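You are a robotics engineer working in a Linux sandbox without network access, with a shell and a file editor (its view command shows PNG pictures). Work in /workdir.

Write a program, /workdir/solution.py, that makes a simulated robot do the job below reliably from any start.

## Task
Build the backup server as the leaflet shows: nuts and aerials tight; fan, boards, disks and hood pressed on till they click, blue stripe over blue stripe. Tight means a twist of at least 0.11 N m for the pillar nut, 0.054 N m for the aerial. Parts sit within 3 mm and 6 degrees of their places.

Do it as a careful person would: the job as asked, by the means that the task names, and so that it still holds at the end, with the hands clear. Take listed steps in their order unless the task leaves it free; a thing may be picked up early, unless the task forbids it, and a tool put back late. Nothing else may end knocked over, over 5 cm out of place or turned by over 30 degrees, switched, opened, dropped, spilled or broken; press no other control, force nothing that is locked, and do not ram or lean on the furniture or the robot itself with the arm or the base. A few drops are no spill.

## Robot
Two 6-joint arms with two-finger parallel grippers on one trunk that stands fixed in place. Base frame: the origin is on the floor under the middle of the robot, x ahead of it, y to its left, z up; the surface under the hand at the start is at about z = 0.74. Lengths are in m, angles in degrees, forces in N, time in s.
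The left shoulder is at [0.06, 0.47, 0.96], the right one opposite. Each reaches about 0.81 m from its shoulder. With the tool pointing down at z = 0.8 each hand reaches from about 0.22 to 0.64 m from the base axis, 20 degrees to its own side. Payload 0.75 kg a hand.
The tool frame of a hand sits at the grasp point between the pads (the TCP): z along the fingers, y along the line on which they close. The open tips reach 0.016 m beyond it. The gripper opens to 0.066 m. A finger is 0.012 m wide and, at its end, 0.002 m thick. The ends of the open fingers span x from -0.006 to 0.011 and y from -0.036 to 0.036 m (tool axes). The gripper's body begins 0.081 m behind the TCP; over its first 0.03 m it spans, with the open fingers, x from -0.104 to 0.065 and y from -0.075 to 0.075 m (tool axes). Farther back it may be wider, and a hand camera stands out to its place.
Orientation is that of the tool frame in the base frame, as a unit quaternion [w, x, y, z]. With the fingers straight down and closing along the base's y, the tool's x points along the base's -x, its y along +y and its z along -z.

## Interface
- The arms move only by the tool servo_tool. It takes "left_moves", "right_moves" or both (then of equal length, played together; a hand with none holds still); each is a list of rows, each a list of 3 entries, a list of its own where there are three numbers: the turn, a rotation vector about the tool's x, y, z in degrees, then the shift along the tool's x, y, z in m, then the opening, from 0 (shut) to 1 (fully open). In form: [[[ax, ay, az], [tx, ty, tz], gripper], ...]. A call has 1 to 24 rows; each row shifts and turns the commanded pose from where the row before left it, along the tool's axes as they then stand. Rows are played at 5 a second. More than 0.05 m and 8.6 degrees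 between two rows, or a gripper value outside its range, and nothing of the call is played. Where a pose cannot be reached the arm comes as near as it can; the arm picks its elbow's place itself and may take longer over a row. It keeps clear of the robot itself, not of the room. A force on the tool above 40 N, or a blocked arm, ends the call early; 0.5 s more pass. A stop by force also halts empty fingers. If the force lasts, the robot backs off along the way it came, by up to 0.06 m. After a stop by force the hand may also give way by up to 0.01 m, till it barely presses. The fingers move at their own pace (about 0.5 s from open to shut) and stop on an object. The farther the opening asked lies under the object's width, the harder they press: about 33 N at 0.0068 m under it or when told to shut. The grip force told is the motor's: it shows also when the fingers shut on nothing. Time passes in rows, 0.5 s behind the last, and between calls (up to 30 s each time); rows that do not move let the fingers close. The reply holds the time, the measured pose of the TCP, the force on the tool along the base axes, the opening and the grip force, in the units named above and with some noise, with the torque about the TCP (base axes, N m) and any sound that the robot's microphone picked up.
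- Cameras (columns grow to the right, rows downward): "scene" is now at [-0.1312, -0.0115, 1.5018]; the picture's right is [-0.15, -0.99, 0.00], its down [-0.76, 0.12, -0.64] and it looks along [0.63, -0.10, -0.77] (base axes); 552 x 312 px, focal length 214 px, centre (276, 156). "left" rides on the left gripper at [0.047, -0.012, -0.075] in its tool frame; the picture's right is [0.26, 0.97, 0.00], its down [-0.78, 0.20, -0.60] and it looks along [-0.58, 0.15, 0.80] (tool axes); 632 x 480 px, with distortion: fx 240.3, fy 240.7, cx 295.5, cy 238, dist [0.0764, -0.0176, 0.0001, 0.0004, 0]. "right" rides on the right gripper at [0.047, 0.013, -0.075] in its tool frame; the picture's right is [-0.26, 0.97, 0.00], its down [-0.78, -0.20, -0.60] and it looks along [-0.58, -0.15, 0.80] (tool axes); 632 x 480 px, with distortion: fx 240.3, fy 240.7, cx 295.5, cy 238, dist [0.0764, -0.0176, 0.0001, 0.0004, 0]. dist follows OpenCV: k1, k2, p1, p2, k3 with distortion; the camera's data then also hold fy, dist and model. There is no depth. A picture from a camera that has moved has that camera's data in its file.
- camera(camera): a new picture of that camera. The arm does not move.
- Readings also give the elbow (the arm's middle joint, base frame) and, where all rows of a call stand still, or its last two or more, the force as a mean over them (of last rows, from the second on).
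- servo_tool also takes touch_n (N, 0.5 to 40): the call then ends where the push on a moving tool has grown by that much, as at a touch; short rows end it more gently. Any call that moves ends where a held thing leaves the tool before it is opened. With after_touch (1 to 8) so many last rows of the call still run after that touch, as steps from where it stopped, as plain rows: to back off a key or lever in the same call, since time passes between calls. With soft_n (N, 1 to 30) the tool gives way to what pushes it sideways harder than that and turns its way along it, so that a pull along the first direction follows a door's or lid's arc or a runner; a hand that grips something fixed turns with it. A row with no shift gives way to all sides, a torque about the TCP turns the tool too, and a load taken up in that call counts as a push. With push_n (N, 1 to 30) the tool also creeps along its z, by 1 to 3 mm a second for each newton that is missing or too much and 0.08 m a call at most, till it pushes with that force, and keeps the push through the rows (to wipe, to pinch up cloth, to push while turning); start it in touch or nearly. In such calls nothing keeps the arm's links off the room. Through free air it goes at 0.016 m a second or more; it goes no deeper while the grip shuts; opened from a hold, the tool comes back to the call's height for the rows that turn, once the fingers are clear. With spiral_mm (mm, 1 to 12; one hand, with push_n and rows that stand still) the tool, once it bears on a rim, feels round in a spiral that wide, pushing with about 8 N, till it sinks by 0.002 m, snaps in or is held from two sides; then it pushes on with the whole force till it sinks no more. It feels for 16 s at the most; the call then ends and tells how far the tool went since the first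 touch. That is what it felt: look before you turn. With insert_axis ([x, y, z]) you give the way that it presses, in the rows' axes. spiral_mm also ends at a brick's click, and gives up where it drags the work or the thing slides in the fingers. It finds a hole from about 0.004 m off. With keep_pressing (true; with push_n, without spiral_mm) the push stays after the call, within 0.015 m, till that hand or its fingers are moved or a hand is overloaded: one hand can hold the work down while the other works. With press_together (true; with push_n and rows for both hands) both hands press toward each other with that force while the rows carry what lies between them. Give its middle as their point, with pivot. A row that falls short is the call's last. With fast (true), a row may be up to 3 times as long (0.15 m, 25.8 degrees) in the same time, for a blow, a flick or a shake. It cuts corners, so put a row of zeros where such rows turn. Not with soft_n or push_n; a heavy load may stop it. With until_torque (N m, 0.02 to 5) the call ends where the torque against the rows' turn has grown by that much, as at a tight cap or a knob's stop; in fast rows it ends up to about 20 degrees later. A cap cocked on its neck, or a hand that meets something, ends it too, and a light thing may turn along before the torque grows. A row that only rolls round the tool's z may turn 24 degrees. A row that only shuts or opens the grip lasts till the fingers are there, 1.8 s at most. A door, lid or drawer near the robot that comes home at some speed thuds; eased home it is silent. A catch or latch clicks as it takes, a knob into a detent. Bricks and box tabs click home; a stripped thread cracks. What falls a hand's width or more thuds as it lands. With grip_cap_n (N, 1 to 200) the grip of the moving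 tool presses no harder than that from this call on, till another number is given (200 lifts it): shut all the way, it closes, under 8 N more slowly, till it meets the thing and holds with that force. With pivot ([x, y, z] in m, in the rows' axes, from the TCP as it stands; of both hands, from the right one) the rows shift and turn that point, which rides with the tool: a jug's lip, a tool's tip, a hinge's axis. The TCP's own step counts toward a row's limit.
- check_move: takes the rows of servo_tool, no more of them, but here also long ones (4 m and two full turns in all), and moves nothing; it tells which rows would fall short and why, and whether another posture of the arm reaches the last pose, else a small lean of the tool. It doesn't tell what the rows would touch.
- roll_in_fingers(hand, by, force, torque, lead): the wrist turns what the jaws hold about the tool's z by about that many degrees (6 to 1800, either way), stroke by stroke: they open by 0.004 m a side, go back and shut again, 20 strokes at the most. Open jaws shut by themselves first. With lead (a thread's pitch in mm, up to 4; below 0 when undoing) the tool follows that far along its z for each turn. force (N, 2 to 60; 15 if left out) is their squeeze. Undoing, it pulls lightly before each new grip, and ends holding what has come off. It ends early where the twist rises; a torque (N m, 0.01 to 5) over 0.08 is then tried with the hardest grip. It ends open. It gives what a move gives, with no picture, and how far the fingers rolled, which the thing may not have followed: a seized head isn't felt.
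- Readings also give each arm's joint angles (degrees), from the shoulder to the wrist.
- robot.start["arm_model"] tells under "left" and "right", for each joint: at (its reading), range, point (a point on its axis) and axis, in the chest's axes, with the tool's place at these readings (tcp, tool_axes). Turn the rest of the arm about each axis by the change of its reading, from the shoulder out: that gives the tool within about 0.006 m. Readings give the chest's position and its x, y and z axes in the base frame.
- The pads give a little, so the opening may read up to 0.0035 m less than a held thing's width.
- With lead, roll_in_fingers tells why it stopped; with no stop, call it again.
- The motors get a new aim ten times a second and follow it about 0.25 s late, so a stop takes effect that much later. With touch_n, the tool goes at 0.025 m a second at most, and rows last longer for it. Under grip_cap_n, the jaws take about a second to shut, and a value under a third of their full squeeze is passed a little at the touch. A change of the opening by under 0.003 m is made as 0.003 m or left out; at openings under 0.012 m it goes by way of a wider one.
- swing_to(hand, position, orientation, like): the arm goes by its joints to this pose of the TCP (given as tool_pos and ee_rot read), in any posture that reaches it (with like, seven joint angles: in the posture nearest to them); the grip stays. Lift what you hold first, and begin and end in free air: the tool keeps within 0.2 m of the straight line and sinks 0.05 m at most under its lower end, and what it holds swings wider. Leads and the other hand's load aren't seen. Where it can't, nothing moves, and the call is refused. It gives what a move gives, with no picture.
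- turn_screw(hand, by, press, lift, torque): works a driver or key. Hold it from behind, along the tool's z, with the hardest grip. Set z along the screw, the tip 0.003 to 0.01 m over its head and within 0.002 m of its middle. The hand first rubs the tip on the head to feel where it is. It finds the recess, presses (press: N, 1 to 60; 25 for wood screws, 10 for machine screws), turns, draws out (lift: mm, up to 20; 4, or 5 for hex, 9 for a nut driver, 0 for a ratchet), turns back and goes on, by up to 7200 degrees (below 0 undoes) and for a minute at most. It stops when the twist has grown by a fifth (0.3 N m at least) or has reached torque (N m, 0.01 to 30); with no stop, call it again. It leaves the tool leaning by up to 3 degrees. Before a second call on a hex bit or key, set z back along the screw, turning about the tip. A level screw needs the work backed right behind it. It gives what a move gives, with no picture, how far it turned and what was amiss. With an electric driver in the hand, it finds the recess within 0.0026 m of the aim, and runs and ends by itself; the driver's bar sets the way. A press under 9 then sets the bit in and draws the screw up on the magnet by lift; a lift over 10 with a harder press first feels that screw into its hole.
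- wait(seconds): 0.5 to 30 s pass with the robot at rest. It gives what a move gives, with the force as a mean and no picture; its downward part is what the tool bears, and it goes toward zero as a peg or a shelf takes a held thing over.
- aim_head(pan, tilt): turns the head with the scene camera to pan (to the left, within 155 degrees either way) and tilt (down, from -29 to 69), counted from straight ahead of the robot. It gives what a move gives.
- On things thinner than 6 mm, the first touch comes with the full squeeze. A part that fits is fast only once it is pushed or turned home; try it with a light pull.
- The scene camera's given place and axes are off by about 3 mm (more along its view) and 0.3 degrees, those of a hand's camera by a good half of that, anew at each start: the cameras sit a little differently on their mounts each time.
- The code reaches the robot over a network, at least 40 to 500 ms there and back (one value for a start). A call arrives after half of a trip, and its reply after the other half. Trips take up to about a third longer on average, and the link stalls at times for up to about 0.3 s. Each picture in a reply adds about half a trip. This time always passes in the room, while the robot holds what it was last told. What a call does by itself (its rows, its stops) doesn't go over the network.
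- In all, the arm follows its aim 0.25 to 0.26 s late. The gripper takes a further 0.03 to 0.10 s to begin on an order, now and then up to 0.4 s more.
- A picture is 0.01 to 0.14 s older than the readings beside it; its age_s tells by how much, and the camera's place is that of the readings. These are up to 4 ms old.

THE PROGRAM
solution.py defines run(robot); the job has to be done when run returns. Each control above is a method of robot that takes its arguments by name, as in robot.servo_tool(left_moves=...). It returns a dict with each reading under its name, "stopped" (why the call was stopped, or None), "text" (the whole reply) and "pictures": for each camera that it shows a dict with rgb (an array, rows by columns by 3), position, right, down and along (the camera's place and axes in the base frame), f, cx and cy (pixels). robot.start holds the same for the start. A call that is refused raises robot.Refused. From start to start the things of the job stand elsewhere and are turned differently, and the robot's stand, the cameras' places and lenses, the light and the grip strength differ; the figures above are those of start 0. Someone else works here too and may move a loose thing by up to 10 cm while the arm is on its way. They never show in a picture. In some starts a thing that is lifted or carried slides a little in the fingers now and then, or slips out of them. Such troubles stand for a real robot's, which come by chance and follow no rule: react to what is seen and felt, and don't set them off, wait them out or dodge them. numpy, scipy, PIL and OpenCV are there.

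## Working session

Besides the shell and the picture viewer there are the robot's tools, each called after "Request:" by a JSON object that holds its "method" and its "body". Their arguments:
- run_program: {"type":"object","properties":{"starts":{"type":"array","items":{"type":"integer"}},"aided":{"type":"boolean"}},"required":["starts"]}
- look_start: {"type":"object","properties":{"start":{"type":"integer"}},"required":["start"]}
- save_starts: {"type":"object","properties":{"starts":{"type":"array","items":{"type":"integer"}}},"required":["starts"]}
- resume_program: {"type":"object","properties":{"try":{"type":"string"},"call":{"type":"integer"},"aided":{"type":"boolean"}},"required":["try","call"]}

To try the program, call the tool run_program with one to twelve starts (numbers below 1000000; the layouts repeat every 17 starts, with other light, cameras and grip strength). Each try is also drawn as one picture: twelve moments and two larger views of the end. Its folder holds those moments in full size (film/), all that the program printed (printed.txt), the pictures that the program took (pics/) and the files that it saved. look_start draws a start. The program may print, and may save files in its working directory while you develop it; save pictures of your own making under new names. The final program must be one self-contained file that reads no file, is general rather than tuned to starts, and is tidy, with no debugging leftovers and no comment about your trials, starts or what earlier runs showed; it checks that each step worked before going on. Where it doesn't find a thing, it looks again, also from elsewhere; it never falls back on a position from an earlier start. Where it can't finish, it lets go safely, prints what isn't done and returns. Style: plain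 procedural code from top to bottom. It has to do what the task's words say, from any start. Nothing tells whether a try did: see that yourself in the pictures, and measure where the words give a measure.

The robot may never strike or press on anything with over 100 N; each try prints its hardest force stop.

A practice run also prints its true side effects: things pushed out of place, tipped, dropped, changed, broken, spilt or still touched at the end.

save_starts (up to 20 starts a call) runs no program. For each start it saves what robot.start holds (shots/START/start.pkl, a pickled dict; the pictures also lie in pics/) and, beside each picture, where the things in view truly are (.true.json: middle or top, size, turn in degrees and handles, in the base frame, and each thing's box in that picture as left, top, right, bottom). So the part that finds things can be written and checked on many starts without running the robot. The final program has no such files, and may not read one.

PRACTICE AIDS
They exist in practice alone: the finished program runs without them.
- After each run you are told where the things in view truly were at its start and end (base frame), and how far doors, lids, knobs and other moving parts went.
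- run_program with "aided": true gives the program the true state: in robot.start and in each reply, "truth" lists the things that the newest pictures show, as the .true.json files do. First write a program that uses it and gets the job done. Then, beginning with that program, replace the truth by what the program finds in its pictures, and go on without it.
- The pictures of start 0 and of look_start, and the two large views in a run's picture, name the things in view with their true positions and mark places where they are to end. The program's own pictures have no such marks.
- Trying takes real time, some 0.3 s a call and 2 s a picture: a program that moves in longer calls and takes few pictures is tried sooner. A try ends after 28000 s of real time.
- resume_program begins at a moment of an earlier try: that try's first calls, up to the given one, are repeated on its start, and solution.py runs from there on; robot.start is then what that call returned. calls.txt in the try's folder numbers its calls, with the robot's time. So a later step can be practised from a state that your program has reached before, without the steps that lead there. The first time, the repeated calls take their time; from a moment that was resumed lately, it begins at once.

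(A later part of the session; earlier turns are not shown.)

```bash
cd /workdir && cat src/65_ways.py src/50_grips.py
```

```text
# ---------------------------------------------------------------- bringing things to where they are needed

def hop(name, fitting, room=None):
    """Takes a part and, unless that grip serves to fit it, sets it down where a better one is to be had."""
    stance, hand, grip, target = next_hop(name, fitting, room)
    if held_by(hand) != name:
        pick(hand, name, stance, grip)
        rise(hand, 0.03)
        look(hand)
    if target is not None:
        put(hand, target)


def set_down(name):
    hop(name, fitting_costs(name), room_map([name]))


def shifts_of(neighbour, name):
    """The small shifts open to a part's neighbour: what it then costs to take the part, the hand, the grip and the place."""
    here, options = pose_of(neighbour), []
    shifts = frame(p=np.vstack([0.02 * circle(12), 0.035 * circle(12)]))
    targets = (shifts[:, None] @ here @ spin(Z, np.array([-10, 0, 10]) * DEG)).reshape(-1, 4, 4)
    targets = targets[footprint_room(neighbour, targets, room_map([neighbour])) > 6 * MM]
    for target in targets:
        costs = grip_costs(neighbour, np.array([here, target]), unblocked(neighbour)).max(0)
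        NODES[neighbour]["pose"] = target
        h, g = np.unravel_index(costs.argmin(), costs.shape)
        options.append((picking_costs(name)[1].min() + 0.2 * costs.min(), HANDS[h], GRIPS[kind_of(neighbour)][g], target))
        NODES[neighbour]["pose"] = here
    return options


def make_room(name):
    """Where the fingers hardly get at a part, shifts what hems it in."""
    options = [option + (thing,) for thing in ("peg holder", "hood", "fan", "heat sink")
               if thing in NODES and NODES[thing]["parent"] is None and not rides_on(name, thing) and thing not in SESSION["origins"]
               and shape_gaps(shape_of(thing), between(thing, name)[None, :3, 3], 0)[0] < 0.08 for option in shifts_of(thing, name)]
    cost, hand, grip, target, thing = min(options, key=lambda option: option[0], default=[np.inf] * 5)
    if cost < picking_costs(name)[1].min() - 0.5:
        pick(hand, thing, pose_of(thing), grip)
        leave(hand, target)


def askew(hand, depth=1.1 * MM):
    """True if the held part needs a new grip: it has slid between the pads, or the fingertips would touch down before it."""
    name, grip = held_by(hand), ARMS[hand]["grip"]
    off = to_twist(inverse(grip["pads"]) @ grip["pose"] @ NODES[name]["pose"] @ grip["pads"])
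    shifts, turns = (2.5 * MM, 4 * DEG) if kind_of(name) in RODS else (6 * MM, 10 * DEG)
    loose = name in ("heat sink", "fan") and abs(off[2]) > shifts
    deep = name == "processor" and apply(between(name, hand), FINGER_BALLS[:, :3])[:, 2].min() < -depth
    return kind_of(name) not in EDGE_ON + LARGE and (abs(off[0]) > shifts or abs(off[4]) > turns or loose or deep)


def fetch(name):
    """Takes a part in a grip that serves to fit it. Gives the hand."""
    for hand in HANDS:
        if held_by(hand) not in (None, name):
            set_down(held_by(hand))
    if picking_costs(name)[1].min() > 1.8:
        make_room(name)
    for _ in range(7):
        hop(name, fitting_costs(name))
        hand = holder_of(name)
        if hand and askew(hand):
            set_down(name)
        elif hand:
            return hand
    raise Trouble("the " + name + " does not come to hand")


def clear_way(path):
    """Moves the parts that lie in the way of the case."""
    beside, now = room_beside(path), room_beside(path[:1])
    held = [name for name in map(held_by, HANDS) if name and name != "hood" and kind_of(name) not in EDGE_ON]
    for name in held + sorted(movable_parts(), key=lambda name: kind_of(name) in RODS):
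        gap, start = (footprint_room(name, pose_of(name), room) for room in (beside, now))
        if name in held or gap < min(0.012, start - 0.002):
            hop(name, with_case_at(path[-1], fitting_costs, name), np.minimum(beside - 0.008, room_map([name])))


def bring_case(names, stay_toll=-SLIDE_TOLL):
    """Draws the case to where these parts can be fitted."""
    for _ in range(5):
        path = plan_case_path(names, stay_toll)
        if len(path) > 1:
            clear_way(path)
        while path is not None and len(path) > 1:
            path = draw_case(path)
        if path is not None:
            return
        stay_toll = -SLIDE_TOLL
    raise Trouble("the case does not come along")


# ---------------------------------------------------------------- ways to hold the parts

LEANS = (0, -8, 8, -16, 16, -24, 24, -32, 32, -40, 40)


def pinch(point, axis, width, depth, leans=LEANS, cost=0.0, play=5, fits=32, tip=TIP):
    """Grips at a point of a part (mm) that close along an axis and lean about it, the tips `depth` beyond the point.

    With a lean of up to `fits` degrees, a grip also serves to fit the part.
    """
    grips = []
    for lean in leans:
        for side in SIDES:
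            along = turn(axis, lean * DEG) @ (X if axis is Z else -Z)
            pads = frame(np.array([np.cross(side * axis, along), side * axis, along]).T, np.array(point) * MM)
            reach = depth - 4 * abs(np.sin(lean * DEG)) * (fits > 0)
            grips.append(dict(pads=pads, pose=pads @ frame(p=reach * MM * Z - tip), width=width * MM, lean=lean,
                              opening=min(width + 2 * play, 66) * MM, cost=cost, fits=abs(lean) <= fits and axis is not Z))
    return grips


GRIPS = {
    "processor": [grip for axis in (X, Y) for grip in pinch((0, 0, 2.5), axis, 38, 2.2, LEANS[:7])],
    "heat sink": (pinch((0, 0, 14), X, 46.2, 8) + pinch((0, 0, 18), X, 46.2, 4, cost=0.3, play=3)
                  + pinch((0, 0, 23), Y, 51, 6, LEANS[:7], cost=0.8, fits=-1)),
    "fan": [grip for axis in (X, Y) for grip in pinch((0, 0, 7), axis, 46, 4.5)],
    "nut": (pinch((0, 0, 29), Y, 14.8, 5.5, (0,), fits=0, tip=TIP * Z)
            + pinch((0, 0, 28), Y, 14.8, 4, (-38, -44, -52, -67, -82, -97, -112, -127), fits=0)
            + pinch((0, 0, 28), Y, 14.8, 3, (-33, -44, -82, -120, -131), cost=0.3, play=11, fits=0)
            + pinch((0, 0, 28), Y, 14.8, 3, (-60, -82, -104), cost=0.3, play=2.5, fits=0)
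            + pinch((0, 0, 14), Y, 9, 3, (-67, -82, -97), cost=0.3, play=4, fits=0)
            + pinch((0, 0, 12), Y, 9, 1, (-37, -52, -112, -127), cost=0.6, play=8, fits=0)
            + pinch((0, 0, 9), Y, 9, 1, (-131,), cost=0.9, play=8, fits=0)
            + pinch((0, 0, 17), Z, 33.6, 2.5, (0,), cost=0.5, play=4, fits=0)
            + pinch((0, 0, 17), Z, 33.6, 0.5, (-45, -25, 25, 45), cost=0.8, fits=0)),
    "wireless card": pinch((0, 0, 25), Y, 4, 9, play=4),
    "memory": pinch((0, 0, 24), X, 4, 9, play=3.5),
    "disk": pinch((0, 0, 60), X, 10, 10, play=4),
    "hood": [grip for x in (0, -20, 20) for grip in pinch((x, 0, 96), Y, 14, 8, LEANS + (-48, 48), abs(x) / 50, fits=48)],
    "aerial": (pinch((0, 0, 16), Y, 13.6, 7, (0,), play=9, fits=0, tip=TIP * Z)
               + pinch((0, 0, 14), Y, 13.6, 6, (-20, -30, -40, -50), cost=0.3, play=7, fits=50)
               + pinch((0, 0, 55), Y, 10, 2.5, (-45, -68, -92, -115), fits=0)),
    "peg holder": pinch((-87, 0, 19), Y, 24, 2.5, LEANS[:5], play=4),
    "case": (pinch((45, 0, 21.5), X, 15.8, 7, play=4) + pinch((13, 0, 16.5), X, 9.56, 3, cost=0.3)
             + pinch((77, 0, 23.5), X, 15.8, 6, cost=0.7, play=3.5) + pinch((-79, 0, 16.5), X, 9.56, 3, cost=1.5, play=3.5)
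             + [grip for y in (-68.6, 68.6) for grip in pinch((0, y, 17.5), Y, 2, 4, cost=1.5, play=4)]
             + pinch((0, 0, 106.4), Y, 14, 8)),
}
WEIGHTS = {"hood": 2.0, "heat sink": 0.5, "disk": 0.8}
# How far the hand must be able to go straight up from a part on its seat (mm).
HEADROOM = {"hood": 50, "disk": 22, "aerial": 60}


def spins(count):
    return spin(Z, np.arange(count) * 2 * np.pi / count)


def stances(name):
    """The poses that a part may be taken to have when it is gripped, and what each costs.

    A rod looks the same when it is spun, and a lying one swings into line between the closing pads.
    """
    pose = pose_of(name)
    if kind_of(name) not in RODS or holder_of(name):
        return pose[None], np.zeros(1)
    if abs(pose[2, 2]) > 0.9:
        return pose @ spins(24), np.zeros(24)
    pose = pose @ spin(Z, np.arctan2(pose[2, 1], pose[2, 0]) + np.pi)
    head = shift(*apply(pose, 0.65 * shape_of(name)["high"] * Z))
    roll, skew = np.array([(roll, skew) for roll in (0, -11, 11, -22, 22) for skew in (0, -12, 12, -24, 24, -36, 36)]).T
    return head @ spin(Z, skew * DEG) @ inverse(head) @ pose @ spin(Z, roll * DEG), np.abs(roll) / 40 + np.abs(skew) / 40


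def picking_costs(name):
    """The stances of a part where it is now, and the cost of each grip on each."""
    poses, extra = stances(name)
    if holder_of(name):
        return poses, np.array([[[0 if held_by(hand) == name and ARMS[hand]["grip"] is grip else np.inf
                                  for grip in GRIPS[kind_of(name)]] for hand in HANDS]])
    costs = grip_costs(name, poses) + extra[:, None, None]
    for i, grip in enumerate(GRIPS[kind_of(name)] if kind_of(name) in RODS else ()):
        fingers = np.einsum("sij,bj->sbi", inverse(pose_of(name)) @ poses @ grip["pose"], hand_points(grip["opening"]))
        beside = norm((inverse(pose_of(name)) @ poses @ grip["pads"])[:, :2, 3]) > 7 * MM
        costs[beside | (shape_gaps(shape_of(name), fingers[..., :3], 1).min(1) < 2 * MM), :, i] = np.inf
    return poses, costs


def hand_points(width):
    return hand_balls(width) * (1, 1, 1, 0) + (0, 0, 0, 1)


def seat_of(name):
    """Where a part belongs; where what takes it is not in place yet, where it will belong."""
    base, seat = SEATS[name]
    return (pose_of(base) if base == "case" or in_place(base) else seat_of(base)) @ seat


def seat_turns(name):
    """The turns about its own axis with which a part fits its seat."""
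    return spins({"heat sink": 2, "fan": 4, "nut": 24, "aerial": 24}.get(kind_of(name), 1))


def ease(hand, tools):
    """What it costs a hand to work at these poses: more when it leans or is near a limit, and endless beyond."""
    room = joint_room(readings_for(hand, tools))
    give = norm(within_reach(hand, tools)[..., :3, 2] - tools[..., :3, 2]) / DEG
    return np.where(room > 0, 0.9 * (1 - tools[..., 2, 2] ** 2) + 0.4 * np.maximum(1 - room / (12 * DEG), 0) ** 2 + 0.4 * give, np.inf)


def grip_costs(name, poses, wanted=True, headroom=10):
    """The cost of each grip of each hand on a part at each of these poses; endless where it is not to be had."""
    grips = GRIPS[kind_of(name)]
    tools = poses[:, None] @ np.array([grip["pose"] for grip in grips])
    costs = np.stack([np.maximum(ease(hand, tools), ease(hand, above(tools, headroom * MM))) for hand in HANDS], 1)
    costs += [grip["cost"] for grip in grips] + np.where(wanted, 0, np.inf)
    for i, grip in enumerate(grips):
        balls = hand_balls(grip["opening"])
        live = np.flatnonzero(np.isfinite(costs[:, :, i]).any(1))
        lowest = (tools[live, i, 2, :3] @ balls[:, :3].T - balls[:, 3]).min(1, initial=1) + tools[live, i, 2, 3]
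        costs[live[lowest < TABLE_Z - 1.5 * MM], :, i] = np.inf
        live = live[lowest >= TABLE_Z - 1.5 * MM]
        gaps = clearance(tools[live, i], balls, [name], table=False, enough=4 * MM)
        costs[live, :, i] += np.where(gaps > -1 * MM, 0.5 * (1 - gaps / (4 * MM)) ** 2, np.inf)[:, None]
    return costs


def unblocked(name):
    """For each grip on a thing, whether what rides on the thing leaves room for it."""
    return np.array([clearance(pose_of(name) @ grip["pose"], hand_balls(grip["opening"]), table=False) > -1.5 * MM
                     for grip in GRIPS[kind_of(name)]])


def fitting_costs(name):
    kind = kind_of(name)
    return grip_costs(name, seat_of(name) @ seat_turns(name), [grip["fits"] for grip in GRIPS[kind]], HEADROOM.get(kind, 10))


# ---------------------------------------------------------------- planning a part's way to its seat

def room_map(but, overhang=0.0):
    """For each cell of the table, how far it is from the edges and from all things but these."""
    taken = np.any([covered(name, 0) for name in THINGS if name in NODES and not any(rides_on(name, b) for b in but)], axis=0)
    return np.minimum(SESSION["bare"] + overhang * (SESSION["bare"] > 0), distance_from(taken) - CELL / 2)


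def footprint_room(name, poses, room):
    """The least value of a map of the table under a thing, at each of these poses."""
    shape = shape_of(name)
    steps = [np.linspace(low, high, 2 + int((high - low) / 0.022)) for low, high in zip(shape["low"], shape["high"])]
    steps[2] = steps[2][:1] if poses[..., 2, 2].min(initial=1) > 0.99 else steps[2]
    least = np.full(poses.shape[:-2], np.inf)
    for point in np.stack(np.meshgrid(*steps), -1).reshape(-1, 3):
        cell = np.clip(np.round((poses[..., :2, :3] @ point + poses[..., :2, 3] - CELLS[0, 0]) / CELL), 0, np.array(room.shape) - 1)
        least = np.minimum(least, room[cell[..., 0].astype(int), cell[..., 1].astype(int)])
    return least


def resting_places(name, room):
    """Free places for a part, as poses by spot and by turn, and what each costs."""
    rests = [np.eye(4)] + ([LYING["nut"]] if kind_of(name) == "nut" else [])
    spots = CELLS[::4, ::4][room[::4, ::4] > 0.012]
    spots = spots[np.argsort(-np.minimum(footprint_room(name, frame(p=np.c_[spots, 0 * spots[:, 0]])[:, None] @ spins(8), room).max(1), 0.05)
                             + 0.1 * np.abs(spots[:, 1]))]
    chosen = []
    for spot in spots:
        if all(norm(spot - taken) > 0.02 + 0.1 * abs(spot[1]) for taken in chosen) and len(chosen) < 70:
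            chosen.append(spot)
    poses = np.array([shift(*spot, TABLE_Z) @ spins(24) @ rest for spot in chosen for rest in rests])
    gaps = footprint_room(name, poses, room)
    return poses, np.where(gaps > 0.008, 1 + 0.5 * np.maximum(1 - gaps / 0.03, 0) ** 2, np.inf)


def next_hop(name, fitting, room=None):
    """The first hop of the best way to the seat: the part's stance, the hand, the grip and where to leave it.

    That last is None where this grip serves to fit the part. With `room` given, the part is left within it in any case.
    """
    grips, fitting = GRIPS[kind_of(name)], fitting.min(0)
    starts, now = picking_costs(name)
    direct = togo = fitting + (0 if room is None else np.inf)
    if (now + togo).min() > 1.3 and kind_of(name) not in EDGE_ON:
        poses, tolls = resting_places(name, room_map([name]) if room is None else room)
        tolls += norm(poses[..., :2, 3] - pose_of(name)[:2, 3])
        spins_freely = (kind_of(name) in RODS) & (poses[:, :, 2, 2] > 0.9)
        wanted = np.isfinite(tolls).reshape(-1, 1, 1) & ([grip["cost"] == 0 or grip["fits"] for grip in grips] | np.isfinite(now).any((0, 1)))
        costs = grip_costs(name, poses.reshape(-1, 4, 4), wanted).reshape(*tolls.shape, *fitting.shape)
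        togo = fitting
        for _ in range(4):
            onward = np.minimum((costs + togo).min((2, 3)), np.inf if room is None else 9)
            onward = np.where(spins_freely, onward.min(1, keepdims=True), onward)
            via = (costs + (onward + tolls)[..., None, None]).reshape(-1, *fitting.shape)
            togo = np.minimum(fitting, via.min(0))
        togo = np.minimum(direct, via.min(0))
    if not np.isfinite(now.min()):
        SESSION["astray"].add(name)
    if not np.isfinite((now + togo).min()):
        raise OutOfReach("no grip leads the " + name + " to its seat")
    stance, hand, grip = np.unravel_index((now + togo).argmin(), now.shape)
    target = None if togo[hand, grip] == direct[hand, grip] else poses.reshape(-1, 4, 4)[via[:, hand, grip].argmin()]
    return starts[stance], HANDS[hand], grips[grip], target
```

```bash
cd /workdir && cat src/47_search.py
```

```text
# ---------------------------------------------------------------- searching the table

CELL = 3 * MM
CELLS = np.stack(np.meshgrid(np.arange(0.14, 0.72, CELL), np.arange(-0.45, 0.60, CELL), indexing="ij"), -1)
LYING = {"nut": at(-20, 0, 4.46) @ spin(Y, 82.3 * DEG), "aerial": at(-40, 0, 7.1) @ spin(Y, 91.8 * DEG)}
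# The colour that gives a thing away, the height at which it shows (mm), and the turns that its patch leaves open.
SIGNS = {"case": ("board", 10, (0, 180)), "hood": ("hood", 86, (0, 180)), "card holder": ("wood", 14, (0, 180)),
         "peg holder": ("wood", 14, (0, 180)), "fan": ("red", 10, (0, 22, 45, 67)), "nut": ("brass", 8, (0, 180)),
         "heat sink": ("fins", 20, (0, 22, 45, 67, 90, 112, 135, 157)),
         "aerial": ("black", 8, (0, 180))}


def rests_of(name):
    """The ways in which a thing may rest on the table."""
    return ([LYING[kind_of(name)]] if kind_of(name) in LYING else []) + [np.eye(4)]


def tint(rgb):
    """Redness, blueness and brightness, as logarithms against the table's colour."""
    level = np.log((np.asarray(rgb, np.float32) + 8) / (np.array(LOOKS["table"][0], np.float32) + 8))
    return np.stack([level[..., 0] - level[..., 1], level[..., 2] - level[..., 1], level[..., 1]], -1)


def likeness(view, look):
    """How much each pixel looks like this material, from 0 to 1."""
    if "tint" not in view:
        view["tint"] = tint(view["image"] / view["gain"].astype(np.float32))
    aim = tint(LOOKS[{"fins": "table", "black": "soot"}.get(look, look)][0])
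    colour, strength = view["tint"][..., :2], norm(aim[:2])
    if strength < 0.2:
        off = (view["tint"] - aim) / (0.07 + 0.1 * strength, 0.07 + 0.1 * strength, {"table": 0.5, "hood": 0.3, "black": 0.45}.get(look, 0.7))
    else:
        along, across = colour @ aim[:2] / strength, colour @ (aim[1], -aim[0]) / strength
        off = np.dstack([np.log(np.maximum(along, 1e-3) / strength) / (0.45 if look == "wood" else 0.75),
                         np.arctan2(across, along) / 0.25, (view["tint"][..., 2] - aim[2]) / 0.8])
    like = np.exp(-0.5 * (np.square(np.square(off))).sum(-1)).astype(np.float32)
    if look == "fins":
        grey = np.log(view["rgb"].mean(-1, dtype=np.float32) + 20)
        stripes = cv2.medianBlur(cv2.blur(np.abs(grey - cv2.medianBlur(grey, 5)), (3, 3)), 5)
        like = cv2.blur(like, (5, 5)) * np.clip(stripes / 0.04 - 0.5, 0, 1)
    return like


def camera_of(view):
    node = NODES[view["hand"]]
    return tool_pose(view["hand"], view["joints"] + node["offsets"]) @ NODES[view["hand"] + " camera"]["pose"]


def table_map(views, look, height, but=None):
    """For each cell of the table, the best likeness that any view shows at this height over it.

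    Fingers and shaded walls are black too, so for that look only cells count that nothing known hides.
    """
    points = np.dstack([CELLS, np.full(CELLS.shape[:2], TABLE_Z + height)])
    best = np.zeros(CELLS.shape[:2], np.float32)
    for view in views:
        seen = apply(inverse(camera_of(view)), points)
        pixels = project(view, seen)
        shows = in_picture(view, pixels) & (seen[..., 2] > 0.05)
        if look == "black":
            shows &= SESSION["bare"] > 0.012
            shows[shows] = cast(seen[shows] / seen[shows, 2:], bodies_in(recall(view), but), Z)[0] > seen[shows, 2]
            shows = cv2.erode(shows.astype(np.uint8), np.ones((3, 3)))
        best = np.maximum(best, sample(likeness(view, look), pixels) * shows)
    return best


def stencil(shape, rest, look):
    """The thing from above: positive where it has this look, negative on a band round that patch."""
    size = int(np.abs(apply(rest, [shape["low"], shape["high"]])).max() * 1.5 / CELL + 7)
    inside = np.zeros((2 * size + 1, 2 * size + 1), np.uint8)
    for solid in [solid for solid in shape["solids"] if solid["look"] == look or solid["seen"] == 1]:
        outline = apply(rest, solid_corners(solid))[:, 1::-1] / CELL + size
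        cv2.fillConvexPoly(inside, cv2.convexHull(np.round(outline * 16).astype(np.int32)), int(solid["look"] == look), shift=4)
    outer = cv2.fillConvexPoly(inside.copy(), cv2.convexHull(cv2.findNonZero(inside)), 1)
    band = cv2.dilate(outer, np.ones((11, 11))) - cv2.dilate(outer, np.ones((3, 3)))
    return (inside / inside.sum() - band / band.sum()).astype(np.float32)


def likely_places(name, views, rest, count):
    """The poses on the table at which the views show the most of the thing's colour."""
    look, height, turns = SIGNS[kind_of(name)]
    found = table_map(views, look, height * MM, name)
    for thing in THINGS:
        if thing in NODES and not rides_on(thing, name) and pose_of(thing)[2, 3] < TABLE_Z + 0.05:
            if SIGNS.get(kind_of(thing), ("",))[0] == look or kind_of(thing) in ("hood", "disk"):
                found[covered(thing, CELL)] = 0
    if kind_of(name) == "aerial":
        found += covered("hood", 0) * table_map(views, look, pose_of("hood")[2, 3] - TABLE_Z + (86 + height) * MM, name)
    kernel = stencil(shape_of(name), rest, look)
    yaws = np.arange(0, 360 if name == "case" else 180, 5 if len(turns) < 3 else 30)
    middle = (len(kernel) // 2,) * 2
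    scores = np.array([cv2.filter2D(found, -1, cv2.warpAffine(kernel, cv2.getRotationMatrix2D(middle, float(yaw), 1), kernel.shape),
                                    borderType=cv2.BORDER_CONSTANT) for yaw in yaws])
    best, places = scores.max(0), []
    while len(places) < count and best.max() > 0.15:
        cell = np.unravel_index(best.argmax(), best.shape)
        places.append([flat(*CELLS[cell], (yaws[scores[:, cell[0], cell[1]].argmax()] + extra) * DEG) for extra in turns])
        best[norm(CELLS - CELLS[cell]) < 0.025] = 0
    return places


def best_first(views, name):
    worth = [shown(view, name) for view in views]
    return [views[i] for i in np.argsort(worth)[::-1] if worth[i] > 0.05 * max(worth)]


def support(view, name):
    """The share of a thing's edges that the view shows at their places."""
    eye = inverse(pose_of(recall(view)["hand"] + " camera"))
    pose = eye @ pose_of(name)
    edges = visible_edges(view, shape_of(name), pose, bodies_in(view), eye[:3, 2])
    if len(edges["points"]) < 8:
        return 0.25
    find_edges(view, edges, pose, 4)
    return edge_misfit(view, edges, pose, 2.5)[1].mean()


def stands_out(view, name):
    """From 0 to 1, how well the view's colours bear out a rod, which has too few edges, or the processor's grey lid."""
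    eye = inverse(pose_of(recall(view)["hand"] + " camera"))
    if name == "processor":
        lid = project(view, apply(eye @ pose_of(name), 10 * MM * circle(8) + shape_of(name)["high"] * Z))
        return min(1.5 * (norm(tint(sample(view["image"], lid[None])[0] / view["gain"])[:, :2]) < 0.25).mean(), 1)
    if kind_of(name) not in RODS:
        return 1.0
    points = apply(eye @ pose_of(name), np.outer(np.linspace(0.1, 0.9, 12), shape_of(name)["high"] * Z)[:, None] + 2 * MM * circle(4))
    points = points.reshape(-1, 3)
    (depth, there, _), (behind, gone, _) = (cast(points / points[:, 2:], bodies_in(view, but), eye[:3, 2]) for but in (None, name))
    seen, there, gone = tint(sample(view["image"], project(view, points)[None])[0] / view["gain"]), tint(there), tint(gone)
    shares = ((seen - gone) * (there - gone)).sum(1) / np.maximum(norm(there - gone), 0.1) ** 2
    votes = np.sign(shares - (0.25 if kind_of(name) == "nut" else 0.5)) * (norm(there - gone) > 0.6)
    return np.clip(2.5 * votes[depth < behind].sum() / max((depth < behind).sum(), 8), 0, 1)


def stored_in(holder):
    return [part for part in STORES if STORES[part][0] == holder and part not in SESSION["origins"]]


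def lay(name, place, rest, shifts, turns):
    """Notes a thing as resting on the table; a holder is noted with its parts."""
    rolls = kind_of(name) in RODS and rest[2, 2] < 0.9
    note(name, None, place @ rest,
         spread_about(inverse(rest), (shifts, shifts, 7 if rolls else 0.2), (0.1, 15 if rolls else 0.1, turns)))
    for part in stored_in(name):
        note(part, name, STORES[part][1], spread((0.5, 0.5, 0.2), 1.0))


def on_top(name, place, rest):
    """The place, lifted till the thing lies on what is there."""
    lifted = frame(p=np.outer(np.arange(0, 0.11, 2 * MM), Z)) @ place
    return lifted[(clearance(lifted @ rest, balls_of(name), [name], table=False) > -1.5 * MM).argmax()]


def credit(name):
    """How credible a thing is where it is noted: not at all where its twin is, and less where the fingers have missed it."""
    if any(kind_of(twin) == kind_of(name) and norm(between(twin, name)[:3, 3]) < 8 * MM
           for twin in THINGS if twin in NODES and twin != name):
        return 0
    return 0.75 ** sum(missed == name and norm(place - pose_of(name)[:3, 3]) < 0.012 for missed, place in SESSION["misses"])


def trial_places(name, views, rest):
    """Fits a thing at its likely places. Gives each one that a view bears out, with its score."""
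    trials, turns = [], 3 if name in LARGE else 9
    for places in likely_places(name, views, rest, 3):
        if name not in LARGE:
            tops = [on_top(name, place, rest) for place in places]
            places = [top for top in tops if top[2, 3] > TABLE_Z + 4 * MM] + places
        lay(name, places[0], rest, 4, turns)
        for view in best_first(views, name)[:1 if name in LARGE else 2]:
            for place in places:
                lay(name, place, rest, 4, turns)
                fit = fit_thing(recall(view), name)
                if fit is not None and fit["share"] > 0.3:
                    NODES[name]["pose"] = pose_of(view["hand"] + " camera") @ fit["pose"]
                    shares = [fit["share"]] + [support(view, part) for part in stored_in(name)]
                    score = np.mean(shares) * (1 - 5 / len(fit["edges"]["points"])) * stands_out(view, name)
                    trials += [(score * credit(name), place, rest, turns)] if score > 0.36 and credit(name) else []
        if trials and max(trial[0] for trial in trials) > 0.62:
            break
    return trials


def search(name, views, rests):
    """Looks for a thing anywhere on the table, resting in one of these ways, and notes it. False if no view shows it."""
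    before = beliefs()
    trials = [trial for rest in rests for trial in trial_places(name, views, rest)]
    if not trials:
        believe(*before)
        return False
    place, rest, turns = max(trials, key=lambda trial: trial[0])[1:]
    lay(name, place, rest, 4, turns)
    for view in best_first(views, name):
        notice(recall(view), name)
    return True


def ground(name):
    """Takes in that a loose part touches what lies under it."""
    drops = np.arange(10, -18, -0.25) * MM
    gaps = clearance(frame(p=np.outer(drops, Z)) @ pose_of(name), balls_of(name), [name])
    clear = gaps > min(gaps[0] - 0.1 * MM, 0)
    if not clear.all():
        level = frame(pose_of(name)[:3, :3].T)
        insist(None, name, above(pose_of(name), drops[clear.argmin()]), spread_about(level, (50, 50, 0.4), 90))


def think_again(views):
    """Goes through the views once more from the present estimate, which is now near enough for every fit."""
    DOUBT[:] = 0
    for hand in HANDS:
        loosen(hand, WOBBLE)
        loosen(hand + " camera", MOUNT_DOUBT)
        loosen(hand + " joints", 0.15 * OFFSETS_DOUBT)
    calibrate(views)
    found = [name for name in THINGS if name in NODES and NODES[name]["parent"] is None]
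    for name in found:
        rest = rests_of(name)[0]
        lay(name, pose_of(name) @ inverse(rest), rest, 4, 3)
    for name in found:
        for view in best_first(views, name):
            notice(recall(view), name)
        if kind_of(name) in RODS:
            ground(name)


def distance_from(cells):
    return cv2.distanceTransform((~cells).astype(np.uint8), cv2.DIST_L2, 5) * CELL


def covered(name, margin, pose=None):
    """The cells of the table that lie under a thing or within this margin of it."""
    shape, pose = shape_of(name), pose_of(name) if pose is None else pose
    corners = apply(pose, shape["low"] + (shape["high"] - shape["low"]) * np.array(list(np.ndindex(2, 2, 2))))
    cells = np.zeros(CELLS.shape[:2], np.uint8)
    cv2.fillConvexPoly(cells, cv2.convexHull(np.round((corners[:, :2] - CELLS[0, 0])[:, ::-1] / CELL).astype(np.int32)), 1)
    return distance_from(cells > 0) <= margin


def islands(bare):
    """Low blocks, with their poses, that stand for what lies in the midst of the bare table."""
    outlines, nesting = cv2.findContours(cv2.morphologyEx(bare, cv2.MORPH_OPEN, np.ones((5, 5))), cv2.RETR_CCOMP, cv2.CHAIN_APPROX_NONE)
    boxes = [cv2.minAreaRect((CELLS[line[:, 0, 1], line[:, 0, 0]] / MM).astype(np.float32))
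             for line, nest in zip(outlines, nesting[0]) if nest[3] >= 0 and cv2.contourArea(line) > 40]
    return [(make_shape(block(0, 0, size[0] / 2, size[1] / 2, 0, 22, "black")), flat(x * MM, y * MM, yaw * DEG)) for (x, y), size, yaw in boxes]


def map_the_table(views):
    """Notes for each cell how far it is from the table's edges and from things that are no part of the job."""
    bare = table_map(views, "table", 0) > 0.3
    under = np.any([covered(name, 0) for name in THINGS], axis=0)
    rows, columns = np.flatnonzero(under.any(1)), np.flatnonzero(under.any(0))
    SESSION["far"] = CELLS[rows[-1], 0, 0] + 0.01
    bare |= np.any([covered(name, 0.045 if name == "hood" else 0.02) for name in THINGS], axis=0)
    near = np.flatnonzero(bare[:, columns[0]:columns[-1]].mean(1) > 0.75)[0]
    SESSION["near"] = CELLS[near, 0, 0]
    bare[:near] = bare[rows[-1] + 4:] = bare[:, :max(columns[0] - 3, 0)] = False
    SESSION["clutter"] = islands(bare.astype(np.uint8))
    bare = cv2.medianBlur(bare.astype(np.uint8), 5)
    SESSION["bare"] = cv2.distanceTransform(np.pad(bare, 1), cv2.DIST_L2, 5)[1:-1, 1:-1] * CELL


def camera_at(x, y, z, tip, swivel):
    """A hand's camera that looks down, tipped forward and swivelled by so many degrees."""
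    return frame(turn(Z, swivel * DEG) @ turn(Y, -tip * DEG) @ np.array([[0, 1, 0], [1, 0, 0], [0, 0, -1]]), (x, y, z))


LOOKOUTS = ({"left": ((0.30, 0.13, 1.09, 22, 0), (0.31, 0.10, 1.12, 48, -10), (0.33, 0.33, 1.12, 50, 5), (0.29, 0.32, 1.13, 28, 0)),
             "right": ((0.30, -0.13, 1.09, 20, 0), (0.28, -0.06, 1.12, 38, 10), (0.34, -0.14, 1.12, 52, 0))},
            {"left": ((0.42, 0.19, 1.08, 38, -30), (0.47, 0.32, 1.08, 34, 0), (0.29, 0.05, 1.08, 24, -20), (0.38, 0.46, 1.10, 25, 0)),
             "right": ((0.42, -0.19, 1.08, 38, 30), (0.47, -0.33, 1.08, 32, 10), (0.30, -0.30, 1.08, 15, 0))})


def views_from(lookouts):
    views = []
    for hand in HANDS:
        if held_by(hand) != "hood":
            park(other(hand))
            if not held_by(hand):
                set_width(hand, FULL_WIDTH)
            for lookout in lookouts[hand]:
                travel(hand, joints_for(hand, camera_at(*lookout) @ inverse(MOUNTS[hand])))
                views.append(take_view(hand))
            park(hand)
    return views


def first_survey():
    """Finds all that the job needs, and maps the table."""
    views = []
    for lookouts in LOOKOUTS:
        views += views_from(lookouts)
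        calibrate(views)
        missing = [name for name in LARGE + ("fan", "heat sink", "nut 1", "nut 2")
                   if name not in NODES and not search(name, views, rests_of(name)[:1])]
        if not missing:
            think_again(views)
            map_the_table(views)
        back_to_now()
        if not missing:
            return
    raise Trouble("not found: " + ", ".join(missing))


def still_near(name, views):
    """Looks for a thing within a few centimetres of where it was."""
    face = face_of(name)
    return any([notice(recall(view), face, creep(shifts, shifts / 2), name)
                for view, shifts in zip(best_first(views, face), (8, 2, 2))])


def sits_on_seat(name):
    """True if a part stands on its seat, whether fast or not."""
    offs = np.array([to_twist(pose) for pose in inverse(SEATS[name][1]) @ between(SEATS[name][0], name) @ seat_turns(name)])
    return norm(offs * (1, 1, 0.5, 0.02, 0.02, 0.01)).min() < 3.5 * MM


def find_large(name, views):
    """Notes where the views show the case, the hood or a holder that has gone astray. False if they do not."""
    if name in HOLDERS and search(name, views, rests_of(name)) or name in NODES and still_near(name, views):
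        return True
    if face_of(name) == name:
        return search(name, views, rests_of(name))
    seat = SEATS["hood"][1]
    if not search("hood", views, [seat]):
        return False
    half_turn = spin(Z, np.pi * (between("case", "hood")[0, 0] < 0))
    note("case", None, pose_of("hood") @ half_turn @ inverse(seat), creep(2, 1))
    note("hood", "case", seat, spread(0.2, 0.1))
    return True


def haunts(name):
    """Where a part may be (parent, pose, doubt): where it was, where it was taken from, on its seat, and where it fell.

    The processor has no colour that gives it away, so it is also tried all round those places.
    """
    base, seat = SEATS[name]
    nodes = [node for node in (NODES.get(name), SESSION["origins"].get(name)) if node]
    if name in SESSION["origins"] and (base == "case" or in_place(base)):
        nodes.append(dict(parent=base, pose=seat @ shift(z=2 * MM)))
    places = [(node["parent"], node["pose"], spread(2, 3)) for node in nodes]
    if name in SESSION["fell"] and kind_of(name) == "disk":
        places.append((None, SESSION["fell"][name], creep(8, 8)))
    if name == "processor":
        ends, spots = np.array([(pose_of(parent) @ pose)[:2, 3] for parent, pose, _ in places]), CELLS[::12, ::12].reshape(-1, 2)
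        near = (norm(spots[:, None] - ends).mean(1) < norm(ends - ends.mean(0)).mean() + 0.08) & (SESSION["bare"][::12, ::12].ravel() > 0)
        places += [(None, on_top(name, flat(*spot, 0), np.eye(4)), spread((8, 8, 1), (0.5, 0.5, 18))) for spot in spots[near]]
    return places


def evidence(name, views):
    """How well these views bear out a part where it is noted."""
    return np.mean([support(view, name) * stands_out(view, name) for view in views] or 0)


def sightings(name, views):
    """What the views suggest about a part that has gone astray, as scores with beliefs, the best first."""
    before, trials = beliefs(), []
    for haunt in haunts(name) + [None]:
        if haunt:
            note(name, *haunt)
            found = any([notice(recall(view), name) for view in best_first(views, name)[:2]])
        else:
            found = kind_of(name) in SIGNS and search(name, views, rests_of(name))
        trials += [(evidence(name, best_first(views, name)[:2]) * credit(name), beliefs())] if found else []
        believe(*before)
    rest = rests_of(name)[0]
    for places in likely_places(name, views, rest, 2) if kind_of(name) in SIGNS else ():
        lay(name, on_top(name, places[0], rest), rest, 4, 9)
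        trials.append((0.3 * credit(name), beliefs()))
        believe(*before)
    return sorted([trial for trial in trials if trial[0] > 0.2], key=lambda trial: -trial[0])


def middle_of(name):
    return frame(p=(shape_of(name)["low"] + shape_of(name)["high"]) / 2)


def close_views(name):
    """Looks at a loose part from near by, from three sides."""
    back_to_now()
    point, views = (pose_of(name) @ middle_of(name))[:3, 3], []
    eyes = eyes_on(point, (140, 155), (0.15, 0.2))
    rays, bodies = eyes[:, :3, 3] - point, [(shape, shift(*-point) @ pose) for shape, pose in bodies_before("left", name)]
    costs = 8 * norm(rays) + 3 * (cast(rays, bodies, Z)[0] < 1) + np.zeros((2, 1))
    for h, hand in enumerate(HANDS):
        tools = eyes @ inverse(MOUNTS[hand])
        costs[h] += ease(hand, tools) + np.where((clearance(tools, hand_balls(FULL_WIDTH)) < 0.025) | bool(held_by(hand)), np.inf, 0)
    while len(views) < 3 and np.isfinite(costs.min()):
        h, i = np.unravel_index(costs.argmin(), costs.shape)
        park(HANDS[1 - h])
        set_width(HANDS[h], FULL_WIDTH)
        travel(HANDS[h], readings_for(HANDS[h], eyes[i] @ inverse(MOUNTS[HANDS[h]])))
        views.append(look(HANDS[h]))
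        for thing in LARGE:
            if shown(views[-1], face_of(thing)) > 1:
                notice(views[-1], face_of(thing))
        costs += 2 * np.exp(-(norm(unit(rays) - unit(rays[i])) / 0.6) ** 2)
    return views


def tumbles(name):
    """Ways in which a part may lie about its present middle: a rod along any axis, anything else tilted."""
    middle, is_rod = middle_of(name), kind_of(name) in RODS
    swings = [bearing @ spin(Y, tilt * DEG) @ inverse(bearing) for tilt in np.arange(0, 181 if is_rod else 46, 22.5 if is_rod else 15)
              for bearing in spins(1 + int(14 * np.sin(tilt * DEG)))]
    twirls = spin(Z, np.array([0] if is_rod else [0, 22, 45, 67] + [90, 112, 135, 157] * (name == "heat sink")) * DEG)
    return (pose_of(name) @ middle @ np.array(swings)[:, None] @ twirls @ inverse(middle)).reshape(-1, 4, 4)


def examine(name, views):
    """Finds from close views how a part lies that may have landed on something. False if they do not bear it out."""
    before, trials, doubt = beliefs(), [], spread_about(middle_of(name), 4, 7)
    for pose in tumbles(name) if views else ():
        note(name, None, pose, doubt)
        fit = fit_thing(recall(views[0]), name)
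        trials += [(fit["share"], pose_of(views[0]["hand"] + " camera") @ fit["pose"])] if fit else []
    results = []
    for _, pose in sorted(trials, key=lambda trial: -trial[0])[:12]:
        believe(*before)
        note(name, None, pose, doubt)
        for view in views:
            notice(recall(view), name)
        results.append((evidence(name, views), beliefs()))
    score, belief = max(results, key=lambda result: result[0], default=(0, before))
    believe(*belief)
    return score > 0.3


def find_small(name, views):
    """Notes where a part is that has gone astray. False if it is nowhere to be seen."""
    before, base = beliefs(), SEATS[name][0]
    for score, belief in sightings(name, views)[:3]:
        believe(*belief)
        seated = base in NODES and sits_on_seat(name)
        if not seated and NODES[name]["parent"] in (None, base):
            attach(name, None)
            ground(name)
        place = pose_of(name)[:3, 3]
        plain = seated or NODES[name]["parent"] or clearance(pose_of(name), balls_of(name), [name], table=False) > 5 * MM
        if score > 0.4 and plain or kind_of(name) not in EDGE_ON and credit(name) > 0.7 and examine(name, close_views(name)):
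            if base in NODES and sits_on_seat(name):
                attach(name, base)
            SESSION["origins"].setdefault(name, dict(NODES[name]))
            return True
        SESSION["misses"].append((name, place))
    believe(*before)
    return False


def find_strays():
    """Looks all over the table for the things that have gone astray."""
    views = []
    for lookouts in LOOKOUTS:
        if not SESSION["astray"]:
            return
        views += views_from(lookouts)
        for name in LARGE:
            if name not in SESSION["astray"] and NODES[name]["parent"] is None:
                still_near(name, views)
        for name in sorted(SESSION["astray"], key=lambda name: (name not in LARGE, THINGS.index(name))):
            was = pose_of(name)[:3, 3] if name in NODES else np.zeros(3)
            if (find_large if name in LARGE else find_small)(name, views):
                SESSION["astray"].remove(name)
                if norm(pose_of(name)[:3, 3] - was) < 5 * MM and name not in [missed for missed, _ in SESSION["misses"]]:
                    SESSION["dim"].add(name)
        back_to_now()
    if SESSION["astray"]:
        raise Trouble("nowhere to be seen: " + ", ".join(SESSION["astray"]))
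```

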